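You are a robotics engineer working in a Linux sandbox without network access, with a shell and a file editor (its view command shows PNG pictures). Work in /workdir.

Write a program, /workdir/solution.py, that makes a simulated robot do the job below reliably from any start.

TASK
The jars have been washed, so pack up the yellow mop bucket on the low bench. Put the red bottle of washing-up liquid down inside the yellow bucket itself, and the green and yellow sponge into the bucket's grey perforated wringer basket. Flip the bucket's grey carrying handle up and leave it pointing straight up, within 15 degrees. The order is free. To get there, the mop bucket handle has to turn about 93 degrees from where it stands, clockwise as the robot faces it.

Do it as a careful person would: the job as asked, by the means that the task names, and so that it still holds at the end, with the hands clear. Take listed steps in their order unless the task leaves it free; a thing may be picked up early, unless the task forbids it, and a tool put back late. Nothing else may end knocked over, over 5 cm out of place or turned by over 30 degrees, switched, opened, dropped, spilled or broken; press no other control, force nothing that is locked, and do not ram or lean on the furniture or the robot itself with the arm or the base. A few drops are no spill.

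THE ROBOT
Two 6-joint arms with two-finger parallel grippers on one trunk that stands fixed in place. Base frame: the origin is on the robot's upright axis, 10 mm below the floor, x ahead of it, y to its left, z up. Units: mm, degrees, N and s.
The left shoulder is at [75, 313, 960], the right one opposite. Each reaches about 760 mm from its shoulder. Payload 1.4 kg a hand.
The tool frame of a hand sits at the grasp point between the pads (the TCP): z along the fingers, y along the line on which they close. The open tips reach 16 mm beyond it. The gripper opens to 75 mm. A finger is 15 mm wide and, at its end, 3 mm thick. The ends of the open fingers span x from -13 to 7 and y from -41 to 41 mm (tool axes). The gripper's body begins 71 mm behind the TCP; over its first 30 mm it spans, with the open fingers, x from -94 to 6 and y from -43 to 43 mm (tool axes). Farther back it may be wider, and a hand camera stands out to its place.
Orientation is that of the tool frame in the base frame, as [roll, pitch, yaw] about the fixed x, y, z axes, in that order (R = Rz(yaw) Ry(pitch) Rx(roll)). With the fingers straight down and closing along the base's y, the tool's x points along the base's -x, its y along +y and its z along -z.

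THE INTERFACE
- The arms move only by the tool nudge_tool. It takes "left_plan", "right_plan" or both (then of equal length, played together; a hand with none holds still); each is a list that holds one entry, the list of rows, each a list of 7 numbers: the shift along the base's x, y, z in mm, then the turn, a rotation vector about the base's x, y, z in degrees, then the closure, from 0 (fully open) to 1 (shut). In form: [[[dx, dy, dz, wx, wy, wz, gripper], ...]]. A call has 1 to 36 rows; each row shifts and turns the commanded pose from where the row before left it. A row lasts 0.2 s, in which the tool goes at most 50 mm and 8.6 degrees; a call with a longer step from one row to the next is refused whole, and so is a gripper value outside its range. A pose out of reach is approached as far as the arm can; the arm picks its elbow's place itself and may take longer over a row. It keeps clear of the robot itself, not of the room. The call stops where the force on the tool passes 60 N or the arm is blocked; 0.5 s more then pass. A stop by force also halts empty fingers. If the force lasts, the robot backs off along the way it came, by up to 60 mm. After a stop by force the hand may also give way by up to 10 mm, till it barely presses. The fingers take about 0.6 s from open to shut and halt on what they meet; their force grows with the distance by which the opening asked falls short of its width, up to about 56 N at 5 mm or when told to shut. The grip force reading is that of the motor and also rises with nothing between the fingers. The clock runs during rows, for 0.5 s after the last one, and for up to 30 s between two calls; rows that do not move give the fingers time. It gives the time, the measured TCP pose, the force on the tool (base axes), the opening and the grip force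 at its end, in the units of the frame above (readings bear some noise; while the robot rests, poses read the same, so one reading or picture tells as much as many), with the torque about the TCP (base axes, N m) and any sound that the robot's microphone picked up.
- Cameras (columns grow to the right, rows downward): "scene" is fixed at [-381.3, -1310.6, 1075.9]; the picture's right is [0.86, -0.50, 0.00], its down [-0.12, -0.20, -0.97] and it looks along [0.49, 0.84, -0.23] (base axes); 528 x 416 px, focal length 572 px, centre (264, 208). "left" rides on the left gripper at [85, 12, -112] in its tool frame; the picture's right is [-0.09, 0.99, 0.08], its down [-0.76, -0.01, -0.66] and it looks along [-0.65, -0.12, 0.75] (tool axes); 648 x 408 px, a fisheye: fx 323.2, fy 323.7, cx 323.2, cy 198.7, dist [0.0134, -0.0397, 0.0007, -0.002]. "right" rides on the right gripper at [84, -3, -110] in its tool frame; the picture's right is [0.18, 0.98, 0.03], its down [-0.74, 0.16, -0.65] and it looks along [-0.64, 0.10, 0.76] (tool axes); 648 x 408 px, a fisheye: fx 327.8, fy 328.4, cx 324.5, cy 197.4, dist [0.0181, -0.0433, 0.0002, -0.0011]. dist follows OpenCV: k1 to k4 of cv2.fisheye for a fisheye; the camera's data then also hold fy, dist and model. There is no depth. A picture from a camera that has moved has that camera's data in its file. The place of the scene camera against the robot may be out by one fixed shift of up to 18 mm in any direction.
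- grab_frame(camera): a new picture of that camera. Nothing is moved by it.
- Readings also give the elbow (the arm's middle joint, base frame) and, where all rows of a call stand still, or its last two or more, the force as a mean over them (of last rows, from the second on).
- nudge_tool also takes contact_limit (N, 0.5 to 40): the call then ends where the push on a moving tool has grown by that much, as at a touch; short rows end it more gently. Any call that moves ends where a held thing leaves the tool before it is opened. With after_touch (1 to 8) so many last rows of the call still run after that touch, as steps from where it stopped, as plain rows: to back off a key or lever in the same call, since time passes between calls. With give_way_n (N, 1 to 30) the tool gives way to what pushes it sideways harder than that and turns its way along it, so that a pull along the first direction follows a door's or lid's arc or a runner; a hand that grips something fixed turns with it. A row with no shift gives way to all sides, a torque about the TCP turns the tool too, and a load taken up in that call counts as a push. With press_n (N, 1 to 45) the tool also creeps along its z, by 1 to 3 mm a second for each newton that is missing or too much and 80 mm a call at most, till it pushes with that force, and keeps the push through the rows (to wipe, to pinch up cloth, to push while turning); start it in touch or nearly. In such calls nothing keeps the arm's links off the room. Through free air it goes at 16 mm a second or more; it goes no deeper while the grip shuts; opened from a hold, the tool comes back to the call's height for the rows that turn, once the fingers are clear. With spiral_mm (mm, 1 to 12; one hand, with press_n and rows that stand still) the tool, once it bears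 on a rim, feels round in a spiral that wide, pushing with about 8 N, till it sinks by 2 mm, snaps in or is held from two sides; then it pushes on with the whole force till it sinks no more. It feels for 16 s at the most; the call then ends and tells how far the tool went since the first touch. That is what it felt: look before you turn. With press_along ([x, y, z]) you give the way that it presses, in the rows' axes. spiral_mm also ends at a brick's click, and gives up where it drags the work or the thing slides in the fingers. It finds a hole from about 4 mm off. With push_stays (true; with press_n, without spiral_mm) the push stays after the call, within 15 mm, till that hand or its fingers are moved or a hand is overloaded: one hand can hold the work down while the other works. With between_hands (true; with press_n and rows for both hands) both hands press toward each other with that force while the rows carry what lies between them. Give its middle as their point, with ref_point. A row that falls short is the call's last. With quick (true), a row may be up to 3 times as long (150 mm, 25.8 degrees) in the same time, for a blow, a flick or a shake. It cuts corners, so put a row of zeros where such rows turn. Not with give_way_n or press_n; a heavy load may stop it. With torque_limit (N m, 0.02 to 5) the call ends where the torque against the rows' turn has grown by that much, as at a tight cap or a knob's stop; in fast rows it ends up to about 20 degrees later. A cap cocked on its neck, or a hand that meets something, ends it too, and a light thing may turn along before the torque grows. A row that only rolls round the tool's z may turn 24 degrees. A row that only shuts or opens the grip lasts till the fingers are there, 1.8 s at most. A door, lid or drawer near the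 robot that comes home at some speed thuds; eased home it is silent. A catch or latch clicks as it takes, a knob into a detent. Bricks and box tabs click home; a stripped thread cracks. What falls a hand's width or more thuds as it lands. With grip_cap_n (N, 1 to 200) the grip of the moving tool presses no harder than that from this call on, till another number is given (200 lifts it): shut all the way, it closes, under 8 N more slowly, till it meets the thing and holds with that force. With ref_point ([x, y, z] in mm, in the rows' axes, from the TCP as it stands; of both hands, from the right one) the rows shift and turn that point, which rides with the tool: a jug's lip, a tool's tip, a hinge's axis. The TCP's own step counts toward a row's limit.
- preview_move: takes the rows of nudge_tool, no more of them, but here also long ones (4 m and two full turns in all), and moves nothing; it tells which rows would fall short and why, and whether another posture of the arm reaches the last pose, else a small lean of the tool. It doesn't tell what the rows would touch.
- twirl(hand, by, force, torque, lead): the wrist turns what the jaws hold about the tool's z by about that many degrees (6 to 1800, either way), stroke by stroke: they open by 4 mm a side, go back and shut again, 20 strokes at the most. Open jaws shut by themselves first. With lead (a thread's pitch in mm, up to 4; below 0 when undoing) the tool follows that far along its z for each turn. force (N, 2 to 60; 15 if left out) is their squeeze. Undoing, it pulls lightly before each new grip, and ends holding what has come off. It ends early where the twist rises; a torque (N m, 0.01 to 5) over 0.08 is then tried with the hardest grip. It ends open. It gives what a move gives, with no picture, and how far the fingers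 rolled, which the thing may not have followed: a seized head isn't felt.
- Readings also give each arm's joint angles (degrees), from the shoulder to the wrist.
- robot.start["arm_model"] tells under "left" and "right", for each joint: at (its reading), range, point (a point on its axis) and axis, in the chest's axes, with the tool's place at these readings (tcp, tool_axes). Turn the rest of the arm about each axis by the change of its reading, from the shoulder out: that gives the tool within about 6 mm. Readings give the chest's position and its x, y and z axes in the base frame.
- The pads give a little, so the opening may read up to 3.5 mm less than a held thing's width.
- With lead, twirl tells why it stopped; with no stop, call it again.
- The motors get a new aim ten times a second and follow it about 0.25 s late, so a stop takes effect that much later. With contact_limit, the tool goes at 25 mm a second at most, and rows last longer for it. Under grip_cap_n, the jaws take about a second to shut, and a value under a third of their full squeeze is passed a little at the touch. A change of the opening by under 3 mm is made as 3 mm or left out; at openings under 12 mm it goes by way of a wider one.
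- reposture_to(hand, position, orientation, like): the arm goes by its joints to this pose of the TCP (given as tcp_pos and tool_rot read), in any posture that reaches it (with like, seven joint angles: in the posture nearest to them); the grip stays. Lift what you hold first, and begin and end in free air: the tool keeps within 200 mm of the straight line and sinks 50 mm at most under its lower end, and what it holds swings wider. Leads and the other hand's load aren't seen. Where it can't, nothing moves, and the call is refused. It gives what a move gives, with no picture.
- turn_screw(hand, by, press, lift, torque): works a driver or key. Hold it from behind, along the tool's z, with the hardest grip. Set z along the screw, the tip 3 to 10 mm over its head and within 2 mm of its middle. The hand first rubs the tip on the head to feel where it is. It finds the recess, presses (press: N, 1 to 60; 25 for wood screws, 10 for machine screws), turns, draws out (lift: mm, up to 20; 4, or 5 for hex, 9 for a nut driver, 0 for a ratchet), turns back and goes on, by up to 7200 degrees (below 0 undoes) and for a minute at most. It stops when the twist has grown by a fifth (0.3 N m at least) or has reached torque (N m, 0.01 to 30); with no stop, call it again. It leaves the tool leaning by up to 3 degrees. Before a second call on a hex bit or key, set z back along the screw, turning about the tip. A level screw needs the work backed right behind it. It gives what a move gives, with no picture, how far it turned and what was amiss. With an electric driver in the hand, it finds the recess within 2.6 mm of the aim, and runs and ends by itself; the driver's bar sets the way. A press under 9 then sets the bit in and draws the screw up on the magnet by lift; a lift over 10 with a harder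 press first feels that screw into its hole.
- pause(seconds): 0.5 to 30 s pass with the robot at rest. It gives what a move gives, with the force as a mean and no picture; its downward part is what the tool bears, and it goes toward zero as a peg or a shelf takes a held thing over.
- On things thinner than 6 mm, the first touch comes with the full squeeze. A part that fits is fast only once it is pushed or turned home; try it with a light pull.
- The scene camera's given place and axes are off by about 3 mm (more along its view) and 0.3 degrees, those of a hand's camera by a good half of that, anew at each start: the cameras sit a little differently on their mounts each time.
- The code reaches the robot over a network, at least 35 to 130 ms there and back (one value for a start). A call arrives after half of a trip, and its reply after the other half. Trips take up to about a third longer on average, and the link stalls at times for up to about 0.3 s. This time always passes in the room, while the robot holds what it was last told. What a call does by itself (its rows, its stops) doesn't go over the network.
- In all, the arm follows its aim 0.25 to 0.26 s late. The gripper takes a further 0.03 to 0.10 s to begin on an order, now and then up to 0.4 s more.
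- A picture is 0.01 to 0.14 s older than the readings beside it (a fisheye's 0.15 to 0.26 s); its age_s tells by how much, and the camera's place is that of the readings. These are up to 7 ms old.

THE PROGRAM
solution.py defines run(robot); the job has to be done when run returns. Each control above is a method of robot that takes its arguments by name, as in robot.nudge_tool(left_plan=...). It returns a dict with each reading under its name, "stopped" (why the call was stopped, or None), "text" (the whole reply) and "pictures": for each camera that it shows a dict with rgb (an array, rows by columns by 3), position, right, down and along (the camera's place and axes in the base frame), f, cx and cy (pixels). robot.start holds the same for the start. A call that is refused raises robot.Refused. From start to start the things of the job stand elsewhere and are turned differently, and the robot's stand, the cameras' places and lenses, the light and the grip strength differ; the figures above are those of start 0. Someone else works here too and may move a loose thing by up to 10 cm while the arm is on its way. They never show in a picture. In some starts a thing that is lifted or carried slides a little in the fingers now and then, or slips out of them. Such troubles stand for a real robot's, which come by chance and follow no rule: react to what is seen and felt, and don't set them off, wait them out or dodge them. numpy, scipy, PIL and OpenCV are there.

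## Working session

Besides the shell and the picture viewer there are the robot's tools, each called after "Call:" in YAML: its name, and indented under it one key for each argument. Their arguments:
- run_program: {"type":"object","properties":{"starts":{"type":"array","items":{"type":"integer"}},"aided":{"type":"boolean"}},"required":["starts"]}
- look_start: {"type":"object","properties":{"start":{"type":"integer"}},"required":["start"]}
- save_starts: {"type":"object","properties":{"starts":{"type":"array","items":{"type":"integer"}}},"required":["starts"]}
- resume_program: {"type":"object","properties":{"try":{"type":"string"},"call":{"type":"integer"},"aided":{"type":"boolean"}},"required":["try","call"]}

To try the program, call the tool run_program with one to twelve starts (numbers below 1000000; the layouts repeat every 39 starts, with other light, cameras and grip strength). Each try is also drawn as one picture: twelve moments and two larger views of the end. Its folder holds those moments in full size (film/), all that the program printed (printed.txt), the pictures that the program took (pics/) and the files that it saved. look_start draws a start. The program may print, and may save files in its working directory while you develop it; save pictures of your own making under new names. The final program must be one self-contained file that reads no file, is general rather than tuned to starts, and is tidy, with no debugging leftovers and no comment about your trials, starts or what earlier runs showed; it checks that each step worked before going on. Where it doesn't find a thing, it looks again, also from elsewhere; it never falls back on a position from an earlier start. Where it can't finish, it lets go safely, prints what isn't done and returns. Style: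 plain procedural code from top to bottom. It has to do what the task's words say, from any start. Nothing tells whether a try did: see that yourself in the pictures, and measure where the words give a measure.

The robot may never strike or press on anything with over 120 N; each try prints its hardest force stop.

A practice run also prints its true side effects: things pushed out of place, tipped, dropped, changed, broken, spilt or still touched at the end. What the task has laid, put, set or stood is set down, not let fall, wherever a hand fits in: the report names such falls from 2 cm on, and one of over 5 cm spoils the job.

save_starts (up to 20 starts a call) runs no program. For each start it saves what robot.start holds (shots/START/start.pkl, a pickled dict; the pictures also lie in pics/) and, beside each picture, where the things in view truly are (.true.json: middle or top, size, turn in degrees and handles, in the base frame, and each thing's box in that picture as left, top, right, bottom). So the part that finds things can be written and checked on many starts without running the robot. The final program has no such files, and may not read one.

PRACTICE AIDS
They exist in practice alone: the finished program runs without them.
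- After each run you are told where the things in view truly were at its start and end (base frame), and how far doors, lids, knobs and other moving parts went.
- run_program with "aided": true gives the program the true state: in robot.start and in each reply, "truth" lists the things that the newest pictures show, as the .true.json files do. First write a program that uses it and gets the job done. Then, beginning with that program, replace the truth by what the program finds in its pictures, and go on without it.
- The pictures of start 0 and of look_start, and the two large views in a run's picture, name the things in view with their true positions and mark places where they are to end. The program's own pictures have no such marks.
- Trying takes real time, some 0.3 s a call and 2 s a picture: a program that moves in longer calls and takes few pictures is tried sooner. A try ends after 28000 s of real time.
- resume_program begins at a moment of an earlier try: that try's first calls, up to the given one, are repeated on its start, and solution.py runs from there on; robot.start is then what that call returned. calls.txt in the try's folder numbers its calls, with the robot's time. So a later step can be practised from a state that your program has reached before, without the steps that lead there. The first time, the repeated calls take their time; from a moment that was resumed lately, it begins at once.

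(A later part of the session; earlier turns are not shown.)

```bash
cd /workdir && cat src/h_plan.py
```

```text
# ---------------------------------------------------------------- choosing poses
# Each planner lets `optimise` judge many candidates p at once, by the reach and the room that they leave.

def bearing(hand, point):
    return atan2(point[..., 1] - ARM_BASE[hand][1], point[..., 0] - ARM_BASE[hand][0])


def span(hand, point):
    return np.hypot(*(point - ARM_BASE[hand])[:2])


def nearest_hand(point):
    return min(SIDE, key=lambda hand: span(hand, point))


def attitude(heading, lean, slope, roll):
    """A tool that points down, and is then rolled, leant sideways and sloped toward a heading."""
    return (turn(vec(0, 0, heading)) @ turn(vec(0, -slope, 0)) @ turn(vec(lean, 0, 0)) @ turn(vec(0, 0, -roll))
            @ np.diag([-1.0, 1, -1, 1]))


def rising(T, slant, heights):
    """Poses on a way up from T."""
    return shift(np.reshape(heights, (-1, 1, 1)) * vec(slant[:, 0], slant[:, 1], 1)) @ T


def plan_view(w, hand, target, distance, roll=0):
    """Joint readings at which the hand's camera looks down on a point, as steeply as the arm allows."""
    def cost(q):
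        T = true_pose(w['state'], hand, q)
        ray = target - (T @ w['mount'][hand])[:, :3, 3]
        astray = np.linalg.norm(unit(ray) - T[:, :3, :3] @ [-sin(22), 0, cos(22)], axis=1)
        misses = np.array([30 * astray, (np.linalg.norm(ray, axis=1) - distance) / 20, (q[:, 4] - 90) / 8, (q[:, 5] - roll) / 10])
        return (misses ** 2).sum(0) + 100 * unit(ray)[:, 2] + 3 * lack(room(w, hand, T, OPEN)[1].min((0, 2)), 50)

    azimuth = np.clip(bearing(hand, target) * SIDE[hand], -35, 90) * SIDE[hand]
    return optimise(cost, [azimuth - 25, -10, 26, -60, 50, -100], [azimuth + 25, 110, 150, 82, 130, 100], 60, 48)[0]


def plan_push(w, hand, spot, stroke, run_up, short):
    """A pose with the shut fingertips at a spot, or at most `short` along the stroke, in which they alone touch
    anything; and its cost. A push that may not fall short is one that takes the bucket along."""
    along = unit(stroke)
    after = dict(w, state=w['state'] + np.r_[stroke * (short == 0), np.zeros(25)])

    def poses(p):
        return shift(spot + short * p[:, 3:] * along) @ attitude(bearing(hand, spot), *p.T[:3]) @ shift([0, 0, -12])

    def cost(p):
        T = poses(p)
        way = np.array([T, *(shift(h * UP - run_up * along) @ T for h in (25, 65, 110))])
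        (spare, arm), (end_spare, end) = room(w, hand, way, 0), room(after, hand, shift(stroke) @ way, 0, skip='bottle')
        arm = np.minimum(arm, end)
        return (((p[:, :3] / [30, 30, 60]) ** 2).sum(1) + 0.5 * short * p[:, 3] + 6 * lack(np.r_[spare, end_spare].min(0), 1)
                + 2 * lack(arm[:2, ..., 16:].min((0, 1, 3)), 18) + lack(arm[2, ..., 30:].min((0, 2)), 15)
                + 2 * lack(arm[3].min((0, 2)), 25) + 0.4 * lack(end[:2, 0, :, 30:].min((0, 2)), 50))

    p, least_cost = optimise(cost, [-50, -30, -115, 0], [50, 70, 115, 1], 50, 48)
    return poses(p[None])[0], least_cost


def bottle_places(w, hand, held, p):
    """Ways out from the bottle standing in the bucket, their cost, and by how much they lack room."""
    middle = carry(bucket_pose(w['state']), vec(p[:, 0], p[:, 1], 119 + p[:, 3]))
    ahead = inv(held)[..., :3, 2] - inv(held)[..., :3, 0]
    heading = bearing(hand, middle) + p[:, 2] - atan2(ahead[..., 1], ahead[..., 0])
    way = rising(shift(middle) @ turn(vec(0, 0, heading)) @ inv(held), p[:, 4:], [0, 20, 45, 80, 130, 210, 295])
    spare, arm = room(w, hand, way, RELEASE['bottle'], skip='bottle')
    points, radii = thing_balls('bottle')
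    bottle = gaps(w, carry(way @ held, points))[:2] - radii
    least = np.minimum(arm[:2].min((0, 1, 3)), bottle.min((0, 1, 3)) - 3)
    fault = lack(least, 9) + lack(spare.min(0), 4) + lack(arm[3].min((0, 2)), 20)
    return way, lack(least, 25) + 5 * fault + 1.5 * p[:, 3] + 5 * (p[:, 4:] ** 2).sum(1), fault + 0.25 * p[:, 3]


def sponge_places(w, hand, held, p):
    """Ways out from the sponge with its low end on the basket's floor, their cost, and by how much they lack room.
    The fingers have to be about level with each other, or the sponge rides out again on the lower one."""
    floor = carry(bucket_pose(w['state']), vec([BASKET_X], 0, BASKET_FLOOR[2] + 3))
    T = attitude(bearing(hand, floor), p[:, 3], p[:, 4], p[:, 5])
    points, radii = thing_balls('sponge')
    turned = carry(T @ held, points)
    offset = p[:, :3] - np.c_[turned.mean(1)[:, :2], (turned[..., 2] - radii).min(1)]
    x, y, z = np.moveaxis(turned + offset[:, None], -1, 0)
    way = rising(shift(floor + offset) @ T, p[:, 6:], [0, 15, 35, 60, 85, 115, 165])
    spare, arm = room(w, hand, way, RELEASE['sponge'])
    inside = (BASKET_FLOOR[0] + 0.33 * z - np.hypot(x, y) - radii).min(1)
    entry = (gaps(w, carry(way[2:] @ held, points))[:2] - radii).min((0, 1, 3))
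    least = np.minimum(arm[:2].min((0, 1, 3)), np.minimum(inside + 6, entry + 3))
    tilt = np.degrees(np.arcsin(abs(T[:, 2, 1])))
    fault = lack(least, 9) + lack(spare.min(0), 2) + lack(arm[3].min((0, 2)), 20) + 0.3 * lack(20, tilt)
    cost = 0.3 * lack(least, 16) + 0.6 * p[:, 2] + 0.4 * z.mean(1) + 2 * (p[:, 6:] ** 2).sum(1) + (tilt / 12) ** 2
    return way, cost + 10 * fault, fault + 0.4 * lack(8, p[:, 2]) + 0.3 * lack(45, z.mean(1))


def bottle_grasps(w, hand, p):
    """Pinches of the standing bottle's cap, and their cost."""
    cap = carry(w['bottle'], vec([0], 0, CAP))
    return shift(cap) @ attitude(bearing(hand, cap) + p[:, 0], 0, p[:, 1], 0), (p[:, 0] / 60) ** 2


def sponge_top(w):
    """A level frame on top of the sponge with x along it, and half its length that way."""
    sponge, half = w['sponge'], np.array([45, 30, 15])
    along = int(abs(sponge[2, 0]) > 0.7)
    heading = atan2(sponge[1, along], sponge[0, along])
    return shift(sponge[:3, 3] + abs(sponge[2, :3]) @ half * UP) @ turn(heading * UP), half[along]


def sponge_grasps(w, hand, p):
    """Pinches across the sponge, from either end, and their cost: deep, square and central ones hold best."""
    (end, along, depth, lean, skew, slope), (top, half) = p.T, sponge_top(w)
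    T = (top @ turn(vec(0, 0, 180 * (end > 0))) @ shift(vec(along * (half - 17), 0, -depth)) @ turn(vec(lean, 0, 0))
         @ attitude(skew, 0, slope, 0))
    return T, 1.5 * lack(depth, 13) + (lean / 4) ** 2 + (skew / 3) ** 2 + 3 * along ** 2 + (slope / 30) ** 2


GRASPS = {'bottle': (bottle_grasps, [-110, -25], [110, 50]),
          'sponge': (sponge_grasps, [-1, -1, 7, -12, -10, -45], [1, 1, 17, 12, 10, 55])}
PLACES = {'bottle': (bottle_places, [-140, -75, -130, 0, -0.3, -0.3], [-75, 75, 130, 25, 0.3, 0.3]),
          'sponge': (sponge_places, [-45, -45, 0, -50, -20, -118, -0.6, -0.6], [45, 45, 45, 50, 75, 118, 0.6, 0.6])}


def plan_grasp(w, hand, name):
    """The grasp that best suits both picking a thing up and putting it in, and by how much each lacks room."""
    (grasps, low, high), (places, place_low, place_high) = GRASPS[name], PLACES[name]

    def judge(p):
        T, cost = grasps(w, hand, p[:, :len(low)])
        spare, arm = room(w, hand, np.array([T, T @ shift([0, 0, -50]), shift(70 * UP) @ T]), OPEN, skip=name)
        fault = (lack(spare.min(0), 2) + lack(arm[2].min((0, 2)), 3) + lack(arm[2, ..., 30:].min((0, 2)), 12)
                 + lack(arm[:2].min((0, 1, 3)), 10) + lack(arm[3].min((0, 2)), 20))
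        comfort = 0.1 * lack(arm[[0, 1, 3]].min((0, 1, 3)), 50) + 0.1 * lack(spare.min(0), 15)
        _, place_cost, place_fault = places(w, hand, inv(T) @ w[name], p[:, len(low):])
        return cost + 12 * fault + comfort + place_cost, T, fault, place_fault

    found = []
    for quarter in np.ndindex(2, 2):
        bounds = np.array([low + place_low, high + place_high])
        bounds[quarter, [0, 1]] = bounds[:, :2].mean(0)
        found.append(optimise(lambda p: judge(p)[0], *bounds, 7 * bounds.shape[1], 60))
    return [part[0] for part in judge(min(found, key=lambda entry: entry[1])[0][None])[1:]]


def plan_place(w, hand, name):
    """The way out, in the bucket's frame, from where the held thing is best put down, and its lack of room."""
    places, low, high = PLACES[name]
    p, _ = optimise(lambda p: places(w, hand, w['held'], p)[1], low, high, 80, 150)
    way, _, fault = places(w, hand, w['held'], p[None])
    return inv(bucket_pose(w['state'])) @ way[:, 0], fault[0]


def handle_stroke(w, hand, p, angles):
    """Poses in which the edge of the shut fingers bears on the handle at these angles; also how steeply that edge
    meets it, and the way outward from the bow. p holds the spot on the bow, the tool's attitude and its change."""
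    frames, face = bucket_pose(w['state']) @ handle_frame(angles), np.sign(w['handle'])
    spot = carry(frames, ring(np.add(HANDLE, [HANDLE_BAR[0], HANDLE_BAR[0], -face * HANDLE_BAR[1]]), p[:, 0] - 90))
    out = unit(vec(sin(p[:, 0]) / HANDLE[0], -cos(p[:, 0]) / HANDLE[1], 0)) @ np.swapaxes(frames[:, :3, :3], 1, 2)
    lift = face * frames[:, None, :3, 2]
    progress = np.clip(1 - abs(angles) / 75, 0, 1)[:, None, None]
    T = attitude(bearing(hand, spot), *np.moveaxis(p[:, 1:4] + progress * p[:, 4:], -1, 0))
    middles = carry(T, np.array([[7.0, 7, 0], [7, -7, 0], [-17, 5, 0], [-17, -5, 0]]))
    edges = middles - carry(T, np.array([[6.0, 3, 15], [6, -3, 15], [-8, 3, 16], [-8, -3, 16]]))
    normal = np.cross(np.cross(out, lift), edges.mean(2))
    first = (middles * normal[:, :, None]).sum(-1).argmax(-1)[..., None, None]
    middle, edge = (np.take_along_axis(points, first, 2)[:, :, 0] for points in (middles, edges))
    return shift(spot - middle) @ T, atan2((edge * lift).sum(-1), (edge * out).sum(-1)), out


def plan_handle(w, hand):
    """The cost and the p of the best stroke that wedges under the handle and swings it upright."""
    angles = w['handle'] * np.array([1, 1, 0.8, 0.55, 0.3, 0])

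    def cost(p):
        T, ramp, out = handle_stroke(w, hand, p, angles)
        T[0] = shift(30 * out[0]) @ T[0]
        spare, arm = room(w, hand, T, 0, angles[:, None])
        return (abs(ramp[0] - 10 - 0.62 * abs(angles[0])) + lack(30, abs(ramp[-1] - 10)) + 5 * lack(spare.min(0), 5)
                + 2 * lack(np.minimum(arm[0], arm[1] + 3)[..., 16:].min((0, 2)), 12) + 2 * lack(arm[2:].min((0, 1, 3)), 30)
                + ((p / [20, 300, 300, 80, 20, 20, 20]) ** 2).sum(1))

    return optimise(cost, [-62, -70, -30, -115, -50, -50, -50], [62, 70, 80, 115, 50, 50, 50])[::-1]
```

```bash
cd /workdir && cat src/i_steps.py; cat ed.py; cat lg.sh
```

```text
# ---------------------------------------------------------------- the steps of the job

def inspect(robot, w, hand, target, distance):
    """Parks the other arm and looks down on a point with this one."""
    other = next(name for name in SIDE if name != hand)
    if not np.allclose(w[other]['goal'], PARK[other]):
        travel(robot, w, other, PARK[other])
    travel(robot, w, hand, plan_view(w, hand, target, distance))
    set_grip(robot, w, hand, OPEN)
    view = look(robot, w, hand)
    w['touching'] = False
    return view


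def calibrate(robot, w, hand):
    """Looks at the bucket with the wrist turned either way, which tells the joints' errors apart."""
    for roll, distance in ((-80, 480), (80, 400)):
        travel(robot, w, hand, plan_view(w, hand, w['state'][:3] + 200 * UP, distance, roll))
        look(robot, w, hand)


def bucket_stays(robot, w, hand):
    before = bucket_pose(w['state'])
    for camera in (hand, 'scene'):
        look(robot, w, camera)
    return np.linalg.norm(carry(bucket_pose(w['state']) - before, vec([-120, 120], 0, 0)), axis=1).max() < 15


def find_bucket(robot, w, views):
    """Finds the bucket in the views, or else in new ones from high up on either side."""
    for azimuth in (-35, 0, -60, 30):
        if search_bucket(w, views):
            return True
        for hand, side in SIDE.items():
            follow(robot, w, hand, [np.array([azimuth * side, 0, 85, 75, 90, 0])], 150)
        views[:] = [grab(robot, w, camera) for camera in ('scene', *SIDE)]
    return search_bucket(w, views)


def beside_bucket(w, left, ahead=0):
    away = unit(w['state'][:3] * [1, 1, 0])
    return w['state'][:3] + left * np.cross(UP, away) + ahead * away


def find_thing(robot, w, name):
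    """Looks for a thing on the bench, where it last was and then all round the bucket. Gives the hand to take it."""
    side = 1 if name == 'bottle' else -1
    for left, ahead in ((None, None), (280, 0), (0, -200), (-280, 0), (200, 220), (-200, 220), (420, -150)):
        if left is not None:
            spot = beside_bucket(w, side * left, ahead)
            seen = spot_thing(w, inspect(robot, w, nearest_hand(spot), spot, 660), name)
            seen = spot_thing(w, look(robot, w, 'scene'), name) if seen is None else seen
        else:
            seen = w[name]
        for _ in range(3):
            if seen is None:
                break
            w[name], spot = seen, seen[:3, 3] + (name == 'bottle') * 60 * seen[:3, 2]
            hand = nearest_hand(spot)
            seen = spot_thing(w, inspect(robot, w, hand, spot, 290), name)
            if seen is not None and np.linalg.norm((seen - w[name])[:3, 3]) < 40:
                w[name] = seen
                return hand
    raise RuntimeError(f'the {name} is not to be seen on the bench')


def push(robot, w, hand, spot, stroke, run_up, short=0):
    """Sets the shut fingertips down at a spot, moves them by a stroke, making up for the arm's give, and lifts them."""
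    T, cost = plan_push(w, hand, spot, stroke, run_up, short)
    if cost > 75:
        raise RuntimeError('there is no room for a push')
    along = unit(stroke)
    near, above = (shift(height * UP - run_up * along) @ T for height in (25, 110))
    set_grip(robot, w, hand, 0)
    travel(robot, w, hand, reachable(w, hand, above))
    if not bucket_stays(robot, w, hand):
        raise RuntimeError('the bucket has been moved')
    w['touching'] = True
    for goal, speed in ((near, 90), (T, 40), (shift(stroke) @ T, 35)):
        slide(robot, w, hand, goal, speed)
    slide(robot, w, hand, shift(stroke + np.clip(-lag(w, hand) @ along, 0, 45) * along) @ T, 35)
    back = shift(stroke + (run_up if short else -15) * along)
    for goal, speed in ((near, 40), (above, 90)):
        slide(robot, w, hand, back @ goal, speed)


def draw_sponge(robot, w, hand):
    """Wipes the sponge toward the arm, with the fingertips as near to its middle as they reach."""
    spot = sponge_top(w)[0][:3, 3] - 5 * UP
    push(robot, w, hand, spot, 55 * unit((ARM_BASE[hand] - spot) * [1, 1, 0]), 30, 55)


def slide_bucket(robot, w, stroke):
    """Pushes the bucket by its wall or its basket, as low as there is room so that it does not tip."""
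    bucket, choices = bucket_pose(w['state']), []
    way, basket = unit(stroke) @ bucket[:3, :3], vec(BASKET_X, 0, 178)
    wall, push_stroke = way / np.hypot(way[0] / 168, way[1] / 124), stroke + 15 * unit(stroke)
    spots = [120 * UP - wall - 18 * way, basket + 53 * way]
    if 'bottle' not in w['carrier']:
        spots += [178 * UP + wall - 16 * way, basket - 87 * way]
    for spot in spots:
        point = carry(bucket, spot[None])[0]
        for hand in SIDE:
            cost = plan_push(w, hand, point, push_stroke, 30, 0)[1] if span(hand, point) < 650 else np.inf
            choices.append((cost + 0.5 * spot[2] - 0.05 * spot @ way, hand, spot))
    _, hand, spot = min(choices, key=lambda choice: choice[0])
    inspect(robot, w, hand, w['state'][:3] + 200 * UP, 420)
    if np.linalg.norm(w['state'][:3] - bucket[:3, 3]) > 20:
        raise RuntimeError('the bucket has been moved')
    push(robot, w, hand, carry(bucket_pose(w['state']), spot[None])[0], push_stroke, 30)
    w['state'][:3] += stroke
    w['cov'][:4, :4] += np.diag([12.0, 12, 0, 5]) ** 2
    bucket_stays(robot, w, hand)
    inspect(robot, w, hand, w['state'][:3] + 200 * UP, 420)


def draw_bucket_near(robot, w, hand, name, fault):
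    """Draws the bucket lengthwise toward the arm, if that makes the room which the arm lacks. Tells if it did."""
    lengthwise, best = bucket_pose(w['state'])[:3, 0], (min(fault - 1, 6), 0)
    way = np.sign((ARM_BASE[hand] - w['state'][:3]) @ lengthwise) * lengthwise
    for distance in np.unique(np.minimum([30, 50, 70, 90, 115], MOST_DRAWN - (w['state'][:3] - w['home']) @ way)):
        if best[0] > 1 and distance > 12:
            nearer = dict(w, state=w['state'] + np.r_[distance * way, np.zeros(25)])
            best = min(best, (sum(plan_grasp(nearer, hand, name)[1:]), distance))
    if best[1]:
        slide_bucket(robot, w, best[1] * way)
    return best[1] > 0


def push_bucket_back(robot, w):
    """Pushes the bucket back if it has been drawn or nudged from its place. Tells if it is there."""
    if np.linalg.norm(w['home'] - w['state'][:3]) > 25:
        slide_bucket(robot, w, (w['home'] - w['state'][:3]) * [1, 1, 0])
    return np.linalg.norm(w['home'] - w['state'][:3]) <= 30


def pick_up(robot, w, hand, name, grasp):
    """Takes a last look from close by, grips the thing, lifts it and weighs it."""
    back = shift([0, 0, -50])
    travel(robot, w, hand, reachable(w, hand, grasp @ back))
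    for _ in range(2):
        moved = refit_thing(w, look(robot, w, hand), name)
        if moved is None:
            raise RuntimeError(f'the {name} is no longer where it was')
        grasp, w[name] = shift(moved) @ np.array([grasp, w[name]])
        slide(robot, w, hand, grasp @ back, 60)
        settle(robot, w, hand)
    slide(robot, w, hand, grasp, 60)
    if settle(robot, w, hand):
        set_grip(robot, w, hand, 0 if name == 'bottle' else 22 + 29 * abs(w[name][2, 2]))
    if not holds(w, hand):
        set_grip(robot, w, hand, OPEN)
        slide(robot, w, hand, grasp @ back)
        raise RuntimeError(f'the fingers did not get round the {name}')
    w['held'], w['holding'] = inv(tool_pose(w, hand)) @ w[name], (hand, name)
    slide(robot, w, hand, shift(40 * UP) @ grasp, 70, 8.0 * (name == 'bottle'))
    settle(robot, w, hand)
    check_hold(w)


def set_down(robot, w, hand, name, T):
    """Lowers the held thing onto what is under T, lets that take its weight, and opens the fingers."""
    slide(robot, w, hand, shift(-4 * UP) @ T, 35)
    for _ in range(1 + (name == 'bottle')):
        w[hand]['trim'] = np.zeros(6)
        follow(robot, w, hand, [joints_now(w, hand)], 60, 0.0)
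    w['holding'], w[name] = None, tool_pose(w, hand) @ w['held']
    set_grip(robot, w, hand, RELEASE[name])


def put_in(robot, w, hand, name):
    """Carries the held thing over the bucket, lowers it in stages with a check after each, and lets go."""
    for _ in range(3):
        way, fault = plan_place(w, hand, name)
        if fault > 8:
            raise RuntimeError(f'the place for the {name} is out of reach')
        travel(robot, w, hand, reachable(w, hand, bucket_pose(w['state']) @ way[-1]))
        if bucket_stays(robot, w, hand):
            break
    settle(robot, w, hand)
    w['touching'] = True
    for stage in (5, 3, 1):
        check_hold(w)
        slide(robot, w, hand, bucket_pose(w['state']) @ way[stage])
        if not (settle(robot, w, hand) and bucket_stays(robot, w, hand)):
            raise RuntimeError(f'the {name} does not go in freely')
    set_down(robot, w, hand, name, bucket_pose(w['state']) @ way[0])
    w[name] = None
    look(robot, w, hand)
    follow(robot, w, hand, reachable(w, hand, bucket_pose(w['state']) @ way[1:6]), 70)


def rise(robot, w, hand):
    """Lifts a hand that is over the bucket straight out of it, with what it holds."""
    T = tool_pose(w, hand)
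    x, y, z = (inv(bucket_pose(w['state'])) @ T)[:3, 3]
    clear = {None: 335, 'sponge': 385, 'bottle': 505}[w['holding'] and w['holding'][1]]
    if ellipse_gap(x, y, *RIM[:2]) < 0 and z < clear:
        slide(robot, w, hand, shift((clear - z) * UP) @ T, 70)


def is_packed(robot, w, name):
    """Looks in its place for a thing that was carried, from above and then past the basket from either side."""
    if name not in w['carrier']:
        return False
    for aside, distance in ((0, 420), (-200, 520), (200, 520)):
        spot = carry(bucket_pose(w['state']), vec([BASKET_X if name == 'sponge' else -105], aside, 185))[0]
        hand = nearest_hand(spot) if aside else w['carrier'][name]
        if shows_packed(w, inspect(robot, w, hand, spot, distance), name):
            return True
    del w['carrier'][name]
    return False


def pack(robot, w, name):
    """One go at getting a thing to its place, or at bringing it or the bucket within reach. Tells if it is in."""
    if is_packed(robot, w, name):
        return True
    hand = find_thing(robot, w, name)
    grasp, pick_fault, place_fault = plan_grasp(w, hand, name)
    if name == 'sponge' and pick_fault > 1 and span(hand, w[name][:3, 3]) > 460:
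        draw_sponge(robot, w, hand)
    elif pick_fault > 10:
        raise RuntimeError(f'the {name} is out of reach')
    elif place_fault < 2 or not draw_bucket_near(robot, w, hand, name, pick_fault + place_fault):
        pick_up(robot, w, hand, name, grasp)
        w['carrier'][name] = hand
        put_in(robot, w, hand, name)
    return is_packed(robot, w, name)


def raise_handle(robot, w):
    """One stroke that swings the handle upright. Tells if it then stands so."""
    (cost, p), hand = min(((plan_handle(w, hand), hand) for hand in SIDE), key=lambda entry: entry[0][0])

    def touching(angles, off):
        T, _, out = handle_stroke(w, hand, p[None], np.array(angles, float))
        return shift(off * out[:, 0]) @ T[:, 0]

    face = np.sign(w['handle'])
    start = np.clip(w['handle'] + 10 * face, -HANDLE_DOWN, HANDLE_DOWN)
    inspect(robot, w, hand, w['state'][:3] + 250 * UP, 400)
    set_grip(robot, w, hand, 0)
    travel(robot, w, hand, reachable(w, hand, shift(40 * UP) @ touching([start], 35)[0]))
    if not bucket_stays(robot, w, hand):
        raise RuntimeError('the bucket has been moved')
    w['touching'] = True
    slide(robot, w, hand, touching([start], 25)[0])
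    settle(robot, w, hand)
    follow(robot, w, hand, reachable(w, hand, touching(np.linspace(start, 0, 16), -8)), 35)
    follow(robot, w, hand, reachable(w, hand, np.r_[touching([10 * face], -8), touching([15 * face], 45)]), 60)
    w['handle'] = 0.0
    views = [inspect(robot, w, hand, w['state'][:3] + 330 * UP, 420), look(robot, w, 'scene')]
    w['handle'], clarity = spot_handle(w, views)
    return abs(w['handle']) <= 7


def free_hands(robot, w):
    """After a mishap: lifts the hands out of the bucket, and puts what is still held back where it came from."""
    if w['holding'] and not holds(w, w['holding'][0]):
        w['holding'] = None
    look(robot, w, 'scene')
    for hand in SIDE:
        rise(robot, w, hand)
    if w['holding']:
        hand, name = w['holding']
        T = w[name] @ inv(w['held'])
        travel(robot, w, hand, reachable(w, hand, shift(40 * UP) @ T))
        set_down(robot, w, hand, name, T)
        slide(robot, w, hand, T @ shift([0, 0, -60]))


def park(robot, w):
    for hand in SIDE:
        travel(robot, w, hand, PARK[hand])
    return True


def attempt(robot, w, step, *arguments):
    """Repeats a step till it tells that it is done, unless the same thing keeps going wrong."""
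    mishaps = []
    for _ in range(10):
        try:
            free_hands(robot, w)
            if step(robot, w, *arguments):
                return True
        except (RuntimeError, robot.Refused) as mishap:
            print(f'Mishap: {mishap}')
            mishaps.append(str(mishap))
            if mishaps.count(str(mishap)) == 4:
                break
    return False


def run(robot):
    w = {'read': dict(robot.start), 'mount': {}, 'state': np.r_[500, 0, 385, np.zeros(25)], 'cov': first_covariance(),
         'handle': HANDLE_DOWN, 'jar': None, 'bottle': None, 'sponge': None, 'held': pose(), 'holding': None,
         'carrier': {}, 'touching': False, 'left': {'grip': 0.0}, 'right': {'grip': 0.0}}
    views = [make_view(w, camera, picture) for camera, picture in robot.start['pictures'].items()]
    for hand in SIDE:
        reset_arm(robot, w, hand)
    if not find_bucket(robot, w, views):
        print('Nothing is done: the mop bucket is not to be seen.')
        return
    w['home'] = w['state'][:3].copy()
    for hand, name in (('left', 'bottle'), ('right', 'sponge')):
        views.append(inspect(robot, w, hand, beside_bucket(w, 280 * SIDE[hand]), 680))
        w['jar'] = spot_jar(w, views)
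        calibrate(robot, w, hand)
        w[name] = spot_thing(w, views[-1], name)
    basket_is_far = bucket_pose(w['state'])[:2, 0] @ unit(w['state'][:2]) > 0.2
    done = {}
    for name in ('sponge', 'bottle') if basket_is_far else ('bottle', 'sponge'):
        done[f'putting the {name} in'] = attempt(robot, w, pack, name)
        attempt(robot, w, push_bucket_back)
    done['raising the handle'] = attempt(robot, w, raise_handle)
    done['pushing the bucket back to its place'] = attempt(robot, w, push_bucket_back)
    done['taking the hands away'] = attempt(robot, w, park)
    undone = [step for step in done if not done[step]]
    print(f'Not done: {", ".join(undone)}.' if undone else 'Done: the bucket is packed and its handle is up.')

import glob
def sub(a,b):
    hits=[f for f in glob.glob('src/*.py') if a in open(f).read()]
    assert len(hits)==1 and open(hits[0]).read().count(a)==1,(hits,a)
    s=open(hits[0]).read(); open(hits[0],'w').write(s.replace(a,b))
def func(name,new):
    f,=[f for f in glob.glob('src/*.py') if f'\ndef {name}(' in open(f).read()]
    s=open(f).read(); i=s.index(f'\ndef {name}(')+1; j=s.find('\n\n\n',i); j=len(s.rstrip('\n')) if j<0 else j
    open(f,'w').write(s[:i]+new.strip('\n')+s[j:] if new else s[:i]+s[j+3:])
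# lg.sh run from to [grep -v pattern]
sed -n "$2,$3p" runs/$1/full.txt | sed 's/  */ /g; s/\[ /[/g; s/ \]/]/g; s/\.0\b//g' | cut -c1-160
```

```bash
cd /workdir && cat src/b_cam.py src/c_bucket.py
```

```text
# ---------------------------------------------------------------- what is truly where
# One Kalman filter holds the bucket's place and turn, the scene camera's error, and for each arm the errors of
# its six joint readings and a shift. Every picture of the bucket improves all of them.

SLOT = {'bucket': np.arange(0, 4), 'scene': np.arange(4, 10), 'left': np.arange(10, 19), 'right': np.arange(19, 28)}
DRIFT = {'scene': np.zeros(6), 'left': np.r_[[0.12] * 3, [0.3] * 3, [0.7] * 3]}
DRIFT['right'] = DRIFT['left']


def first_covariance():
    """Joint errors turn a hand by degrees, yet they largely cancel in the place of its fingertips."""
    cov = np.diag(np.r_[100, 100, 30, 30, [0.3] * 3, [8] * 3, ([2.5] * 6 + [3] * 3) * 2] ** 2.0)
    q = np.array([0.0, 45, 90, 35, 90, 0])
    lever = (arm_shape('left', q + np.eye(6))[0] - arm_shape('left', q)[0])[:, :3, 3] / [4, 7, 4]
    for hand in SIDE:
        joints = np.ix_(SLOT[hand][:6], SLOT[hand][:6])
        cov[joints] = np.linalg.inv(np.linalg.inv(cov[joints]) + lever @ lever.T)
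    return cov


def bucket_pose(state):
    return shift(state[..., :3]) @ turn(vec(0, 0, state[..., 3]))


def read_pose(w, hand):
    axes = Rotation.from_euler('xyz', w['read'][hand + '_tool_rot'], degrees=True).as_matrix()
    return pose(axes, w['read'][hand + '_tcp_pos'])


def true_pose(state, hand, q):
    """Where the tool truly is when its joints read q."""
    error = state[..., SLOT[hand]]
    return shift(error[..., 6:]) @ arm_shape(hand, q + error[..., :6])[0]


def joints_for(w, hand, T):
    """What the joints have to read for the tool to be truly at T, and the degrees they then have to spare."""
    error = w['state'][SLOT[hand]]
    true = arm_joints(hand, shift(-error[6:]) @ T)
    q = true - error[:6]
    return q, np.minimum(np.minimum(q - JOINT_MIN, JOINT_MAX - q).min(-1), true[..., 2] - JOINT_MIN[2])


def joints_now(w, hand):
    return arm_joints(hand, read_pose(w, hand))


def tool_pose(w, hand):
    return true_pose(w['state'], hand, joints_now(w, hand))


# ---------------------------------------------------------------- pictures

def project(view, points):
    """Pixels of points given in the camera's frame."""
    r = np.hypot(points[..., 0], points[..., 1]) + 1e-9
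    if view.get('model') == 'fisheye':
        t = np.minimum(np.arctan2(r, points[..., 2]), 1.45)
        scale = t * np.polyval([*view['dist'][::-1], 1], t * t) / r
    else:
        scale = 1 / np.maximum(points[..., 2], 1)
    return points[..., :2] * scale[..., None] * [view['f'], view.get('fy', view['f'])] + [view['cx'], view['cy']]


def sight(view, pixels):
    """Directions, in the camera's frame, in which pixels look."""
    xy = (np.asarray(pixels, float) - [view['cx'], view['cy']]) / [view['f'], view.get('fy', view['f'])]
    d = np.linalg.norm(xy, axis=-1) + 1e-9
    if view.get('model') == 'fisheye':
        t = np.linspace(0, 1.45, 400)
        return unit(vec(xy[..., 0], xy[..., 1], d / np.tan(np.interp(d, t * np.polyval([*view['dist'][::-1], 1], t * t), t))))
    return unit(vec(xy[..., 0], xy[..., 1], 1))


def sample(image, pixels, order=1):
    return map_coordinates(image, [pixels[..., 1], pixels[..., 0]], order=order)


def outline(view, solids):
    """The pixels covered by convex solids, each given by points in the camera's frame."""
    mask = np.zeros(view['rgb'].shape[:2], np.uint8)
    for points in solids:
        cv2.fillConvexPoly(mask, cv2.convexHull(np.round(project(view, points) * 16).astype(np.int32)), 1, 8, 4)
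    return mask


def make_view(w, camera, picture):
    """A picture with its camera's data, its colour maps and the part of it that the gripper leaves free."""
    view = dict(picture, camera=camera)
    u, _, v = np.linalg.svd(np.column_stack([picture['right'], picture['down'], picture['along']]))
    view['given'] = pose(u @ v, picture['position'])
    free = np.ones(view['rgb'].shape[:2], np.uint8)
    if camera in SIDE:
        view['joints'] = joints_now(w, camera)
        view['mount'] = w['mount'][camera] = inv(read_pose(w, camera)) @ view['given']
        finger = np.array([[-9, -1, 17], [8, -1, 15], [8, 3, 15], [9, -1, -68], [9, 25, -68], [9, 24, -52],
                           [-96, -1, -68], [-96, -1, -55]]) + [0, w['read'][camera + '_width'] / 2, 0]
        body = vec(*np.meshgrid([-60, 9], np.linspace(-62, 62, 7), [-63, -120])).reshape(-1, 3)
        free -= outline(view, [carry(inv(view['mount']), part) for part in (finger, finger * [1, -1, 1], body)])
        rows, columns = np.indices(free.shape)
        free[np.hypot(columns - view['cx'], rows - view['cy']) > 1.02 * view['f']] = 0
    view['free'] = cv2.erode(free, np.ones((7, 7), np.uint8), borderValue=0).astype(np.float32)
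    r, g, b = cv2.split(cv2.GaussianBlur(view['rgb'].astype(np.float32), (0, 0), 0.6))
    yellow = np.minimum(r, 1.3 * g) - b - 2 * np.maximum(0, g - 1.15 * r) - np.maximum(0, r - 1.5 * g)
    view['yellow'] = np.clip(yellow / (np.maximum(r, g) + 12) / 0.6, 0, 1)
    view['chroma'] = (r ** 1.5 + g ** 1.5) / 2 - b ** 1.5
    r, g, b = cv2.split(cv2.GaussianBlur(view['rgb'].astype(np.float32), (0, 0), 1.0))
    view['bottle'] = (r - np.maximum(g, b)) / (r + 30)
    view['sponge'] = (g - np.maximum(r, 0.35 * r + 0.65 * b)) / (g + 20)
    view['light'] = np.log(r + g + b + 20)
    return view


def camera_pose(state, view):
    if view['camera'] in SIDE:
        return true_pose(state, view['camera'], view['joints']) @ view['mount']
    error = state[..., SLOT['scene']]
    return shift(error[..., 3:]) @ view['given'] @ turn(error[..., :3])


# ---------------------------------------------------------------- seeing the bucket

REACHES = 36, 26, 18, 13, 9, 5, 3, 3  # how many pixels away an edge is sought, round by round


def ring(size, angles, x=0.0):
    return vec(x + size[0] * cos(angles), size[1] * sin(angles), size[2])


def handle_frame(angle):
    """The handle's frame in the bucket's, at an angle from upright. The bow lies toward its -y."""
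    return shift(HINGE_Z * UP) @ turn(vec(np.asarray(angle) - 90, 0, 0))


def bucket_tubes(angle):
    """Rim, foot, basket rim and handle, as (frame, centre line, half-width, half-height)."""
    return [(pose(), ring(RIM, np.linspace(0, 360, 121)), 3.6, 7.9),
            (pose(), ring(FOOT, np.linspace(0, 360, 61)), 4.0, 4.0),
            (pose(), ring(BASKET_RIM, np.linspace(0, 360, 73), BASKET_X), 4.0, 1.0),
            (handle_frame(angle), ring(HANDLE, np.linspace(180, 360, 61)), *HANDLE_BAR)]


def draw_bucket(view, in_camera, angle):
    """Which part shows in each pixel: 1 rim, 2 wall, 3 basket rim, 4 handle, 5 the rest of the basket."""
    around = np.linspace(0, 360, 49)
    wall = np.linspace(np.add(FOOT, [4, 4, -2]), WALL_TOP, 7)
    basket = np.linspace(BASKET_FLOOR, np.add(BASKET_RIM, -3), 4)
    parts = [(2, [ring(size, around) for size in [(0, 0, 0), *wall]]),
             (5, [ring(size, around, BASKET_X) for size in [(0, 0, BASKET_FLOOR[2]), *basket]])]
    for direction in (-90, 0, 90):
        clip = vec([[108], [130], [130], [108]], [-25, 25], [[290], [290], [262], [262]])
        parts.append((5, carry(shift([BASKET_X, 0, 0]) @ turn(direction * UP), clip)))
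    for label, (frame, line, width, height) in enumerate(bucket_tubes(angle), 1):
        side = np.cross(unit(np.gradient(line, axis=0)), UP)
        parts.append((label, [carry(frame, line + width * cos(a) * side + 1.1 * height * sin(a) * UP)[::2]
                              for a in range(0, 361, 60)]))
    quads, labels = [], []
    for label, grid in parts:
        grid = np.array(grid)
        quads.extend(np.stack([grid[:-1, :-1], grid[:-1, 1:], grid[1:, 1:], grid[1:, :-1]], 2).reshape(-1, 4, 3))
        labels.extend([label] * (len(quads) - len(labels)))
    quads = carry(in_camera, np.array(quads))
    corners = np.round(project(view, quads) * 16).astype(np.int32)
    image = np.zeros(view['free'].shape, np.uint8)
    for i in np.argsort(-np.linalg.norm(quads.mean(1), axis=1)):
        cv2.fillConvexPoly(image, corners[i], labels[i], 8, 4)
    return image


def bucket_contours(eye, angle):
    """Points on the contours seen from `eye`, their outward normals and their parts' labels."""
    found = []
    for label, (frame, line, width, height) in enumerate(bucket_tubes(angle), 1):
        line, up = carry(frame, line), frame[:3, 2]
        along = unit(np.gradient(line, axis=0))
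        side, normal = np.cross(along, up), unit(np.cross(along, line - eye))
        a, b = width * (normal * side).sum(1, keepdims=True), height * (normal * up).sum(1, keepdims=True)
        offset = (width * a * side + height * b * up) / np.hypot(a, b)
        found += [(line + s * offset, s * normal, np.full(len(line), label)) for s in (1, -1)]
    low, high = ring(np.add(FOOT, [4, 4, 0]), np.arange(361)), ring(WALL_TOP, np.arange(361))
    normal = unit(np.cross(np.gradient(low + high, axis=0), high - low))
    for i in np.nonzero(np.diff((normal * ((low + high) / 2 - eye)).sum(1) > 0))[0]:
        found.append((np.linspace(low[i], high[i], 18)[1:15], np.tile(normal[i], (14, 1)), np.full(14, 2)))
    return [np.concatenate(column) for column in zip(*found)]


def match_edges(view, in_camera, angle, reach):
    """For the contour points with yellow on just one side: the nearest such edge within `reach` pixels."""
    points, normals, labels = bucket_contours(inv(in_camera)[:3, 3], angle)
    drawn = draw_bucket(view, in_camera, angle)
    pixels = project(view, carry(in_camera, points))
    across = unit(project(view, carry(in_camera, points + normals)) - pixels)
    inner, outer, beyond = (sample(drawn, pixels + d * across, 0) for d in (-1.2, 2.2, 4))
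    is_yellow = np.array([False, True, True, False, False, False])
    keep = (inner == labels) & (is_yellow[outer] != is_yellow[labels]) & (is_yellow[beyond] == is_yellow[outer])
    keep &= sample(view['free'], pixels, 0) > 0
    points, pixels, across = points[keep], pixels[keep], across[keep] * np.where(is_yellow[labels[keep]], -1, 1)[:, None]
    steps, taps = np.arange(-reach - 1.5, reach + 1.6, 0.25), np.arange(-6, 7)
    kernel = taps * np.exp(-taps ** 2 / 18) / 8.1
    scan = pixels[:, None] + steps[:, None] * across[:, None]
    coarse, fine = (np.lib.stride_tricks.sliding_window_view(sample(view[key], scan), 13, axis=1) @ kernel
                    for key in ('yellow', 'chroma'))
    steps = steps[6:-6]
    best = (coarse * np.exp(-0.5 * (steps / reach) ** 2)).argmax(1)
    strong = coarse[np.arange(len(best)), best] > 0.1
    best = np.where(abs(steps - steps[best, None]) <= 2.5, fine, -np.inf).argmax(1)
    return points[strong], (pixels + steps[best, None] * across)[strong], across[strong], len(points)


def fit_bucket(view, state, cov, angle, reaches):
    """One update of the filter. Gives the new state and covariance, and how well the picture bears them out."""
    used = np.r_[SLOT['bucket'], SLOT[view['camera']]]
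    nudges = np.vstack([np.zeros(len(state)), 1e-3 * np.eye(len(state))[used]])
    prior, new = np.linalg.inv(cov), state.copy()
    for reach in reaches:
        points, edges, across, expected = match_edges(view, inv(camera_pose(new, view)) @ bucket_pose(new), angle, reach)
        distance = np.linalg.norm(carry(bucket_pose(new), points) - camera_pose(new, view)[:3, 3], axis=1)
        scale = np.maximum(max(reach / 4, 0.7), 0.55 * view['f'] / distance)
        for _ in range(4):
            in_camera = inv(camera_pose(new + nudges, view)) @ bucket_pose(new + nudges)
            miss = ((project(view, carry(in_camera, points)) - edges) * across).sum(-1)
            slope = np.zeros((len(state), len(points)))
            slope[used] = (miss[1:] - miss[0]) / 1e-3
            weight = 0.25 / (scale ** 2 + miss[0] ** 2)
            information = prior + (slope * weight) @ slope.T
            new -= np.linalg.solve(information, slope @ (weight * miss[0]) + prior @ (new - state))
    hits = int((abs(miss[0]) < 1.6 * scale).sum())
    return {'state': new, 'cov': np.linalg.inv(information), 'hits': hits, 'share': hits / max(expected, 1),
            'expected': expected, 'surprise': (new - state) @ prior @ (new - state)}


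def guess_buckets(view, state):
    """The few places and turns of the bucket that best explain the yellow in a picture."""
    grid = np.stack(np.meshgrid(np.arange(200, 800, 18), np.arange(-400, 620, 18), [state[2]],
                                np.arange(0, 360, 20)), -1).reshape(-1, 4).astype(float)
    inside = np.vstack([ring((170, 122, 262), np.linspace(95, 265, 9)), ring((125, 95, 262), [135, 180, 225]),
                        ring((135, 95, 30), np.arange(0, 360, 72))])
    basket = ring((75, 75, 290), np.arange(0, 360, 60), BASKET_X)
    around = ring((210, 160, 285), np.arange(0, 360, 30))
    in_camera, score = inv(camera_pose(state, view)) @ bucket_pose(grid), 0
    evidence = cv2.GaussianBlur((np.clip(3 * view['yellow'] - 1, 0, 1) - 0.4) * view['free'], (0, 0), 2)
    for points, weight in ((inside, 1.3), (basket, -0.6), (around, -0.7)):
        score = score + weight * sample(evidence, project(view, carry(in_camera, points)), 0).mean(1)
    guesses = []
    for _ in range(3):
        guesses.append(grid[score.argmax()])
        apart = grid - guesses[-1]
        score[(np.hypot(apart[:, 0], apart[:, 1]) < 80) & (cos(apart[:, 3]) > 0.7)] = -np.inf
    return guesses


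def search_bucket(w, views):
    """Finds the bucket anew, wherever it stands, as the guess that all the views bear out best."""
    best = (0, None)
    for first in views:
        for guess in [w['state'][:4], *guess_buckets(first, w['state'])]:
            fit = {'state': np.r_[guess, w['state'][4:]], 'cov': w['cov'].copy()}
            fit['cov'][:4, :4] += np.diag([60.0, 60, 0, 25]) ** 2
            merit = 0
            for view in sorted(views, key=lambda v: v is not first):
                better = fit_bucket(view, fit['state'], fit['cov'], w['handle'], REACHES)
                if better['hits'] >= 30 and better['share'] > 0.5:
                    fit, merit = better, merit + better['hits'] * better['share'] - better['surprise']
                elif view is first:
                    break
            best = max(best, (merit, fit), key=lambda entry: entry[0])
    if best[0] < 50:
        return False
    w['state'], w['cov'] = best[1]['state'], best[1]['cov']
    return True


def track_bucket(w, view):
    """Updates the filter from a view. Gives True, False if the view contradicts it, None if it shows too little."""
    drift = np.zeros(len(w['state']))
    drift[SLOT['bucket']], drift[SLOT[view['camera']]] = (0.7, 0.7, 0, 0.15), DRIFT[view['camera']]
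    tight, loose = (fit_bucket(view, w['state'], w['cov'] + np.diag(slack * drift) ** 2, w['handle'], reaches)
                    for slack, reaches in ((1, REACHES[3:]), (5, REACHES)))
    fit = loose if loose['hits'] > 1.15 * tight['hits'] + 3 else tight
    if fit['hits'] >= 25 and fit['share'] > 0.5 and fit['surprise'] < 30:
        w['state'], w['cov'] = fit['state'], fit['cov']
        return True
    return None if tight['expected'] < 45 else False
```

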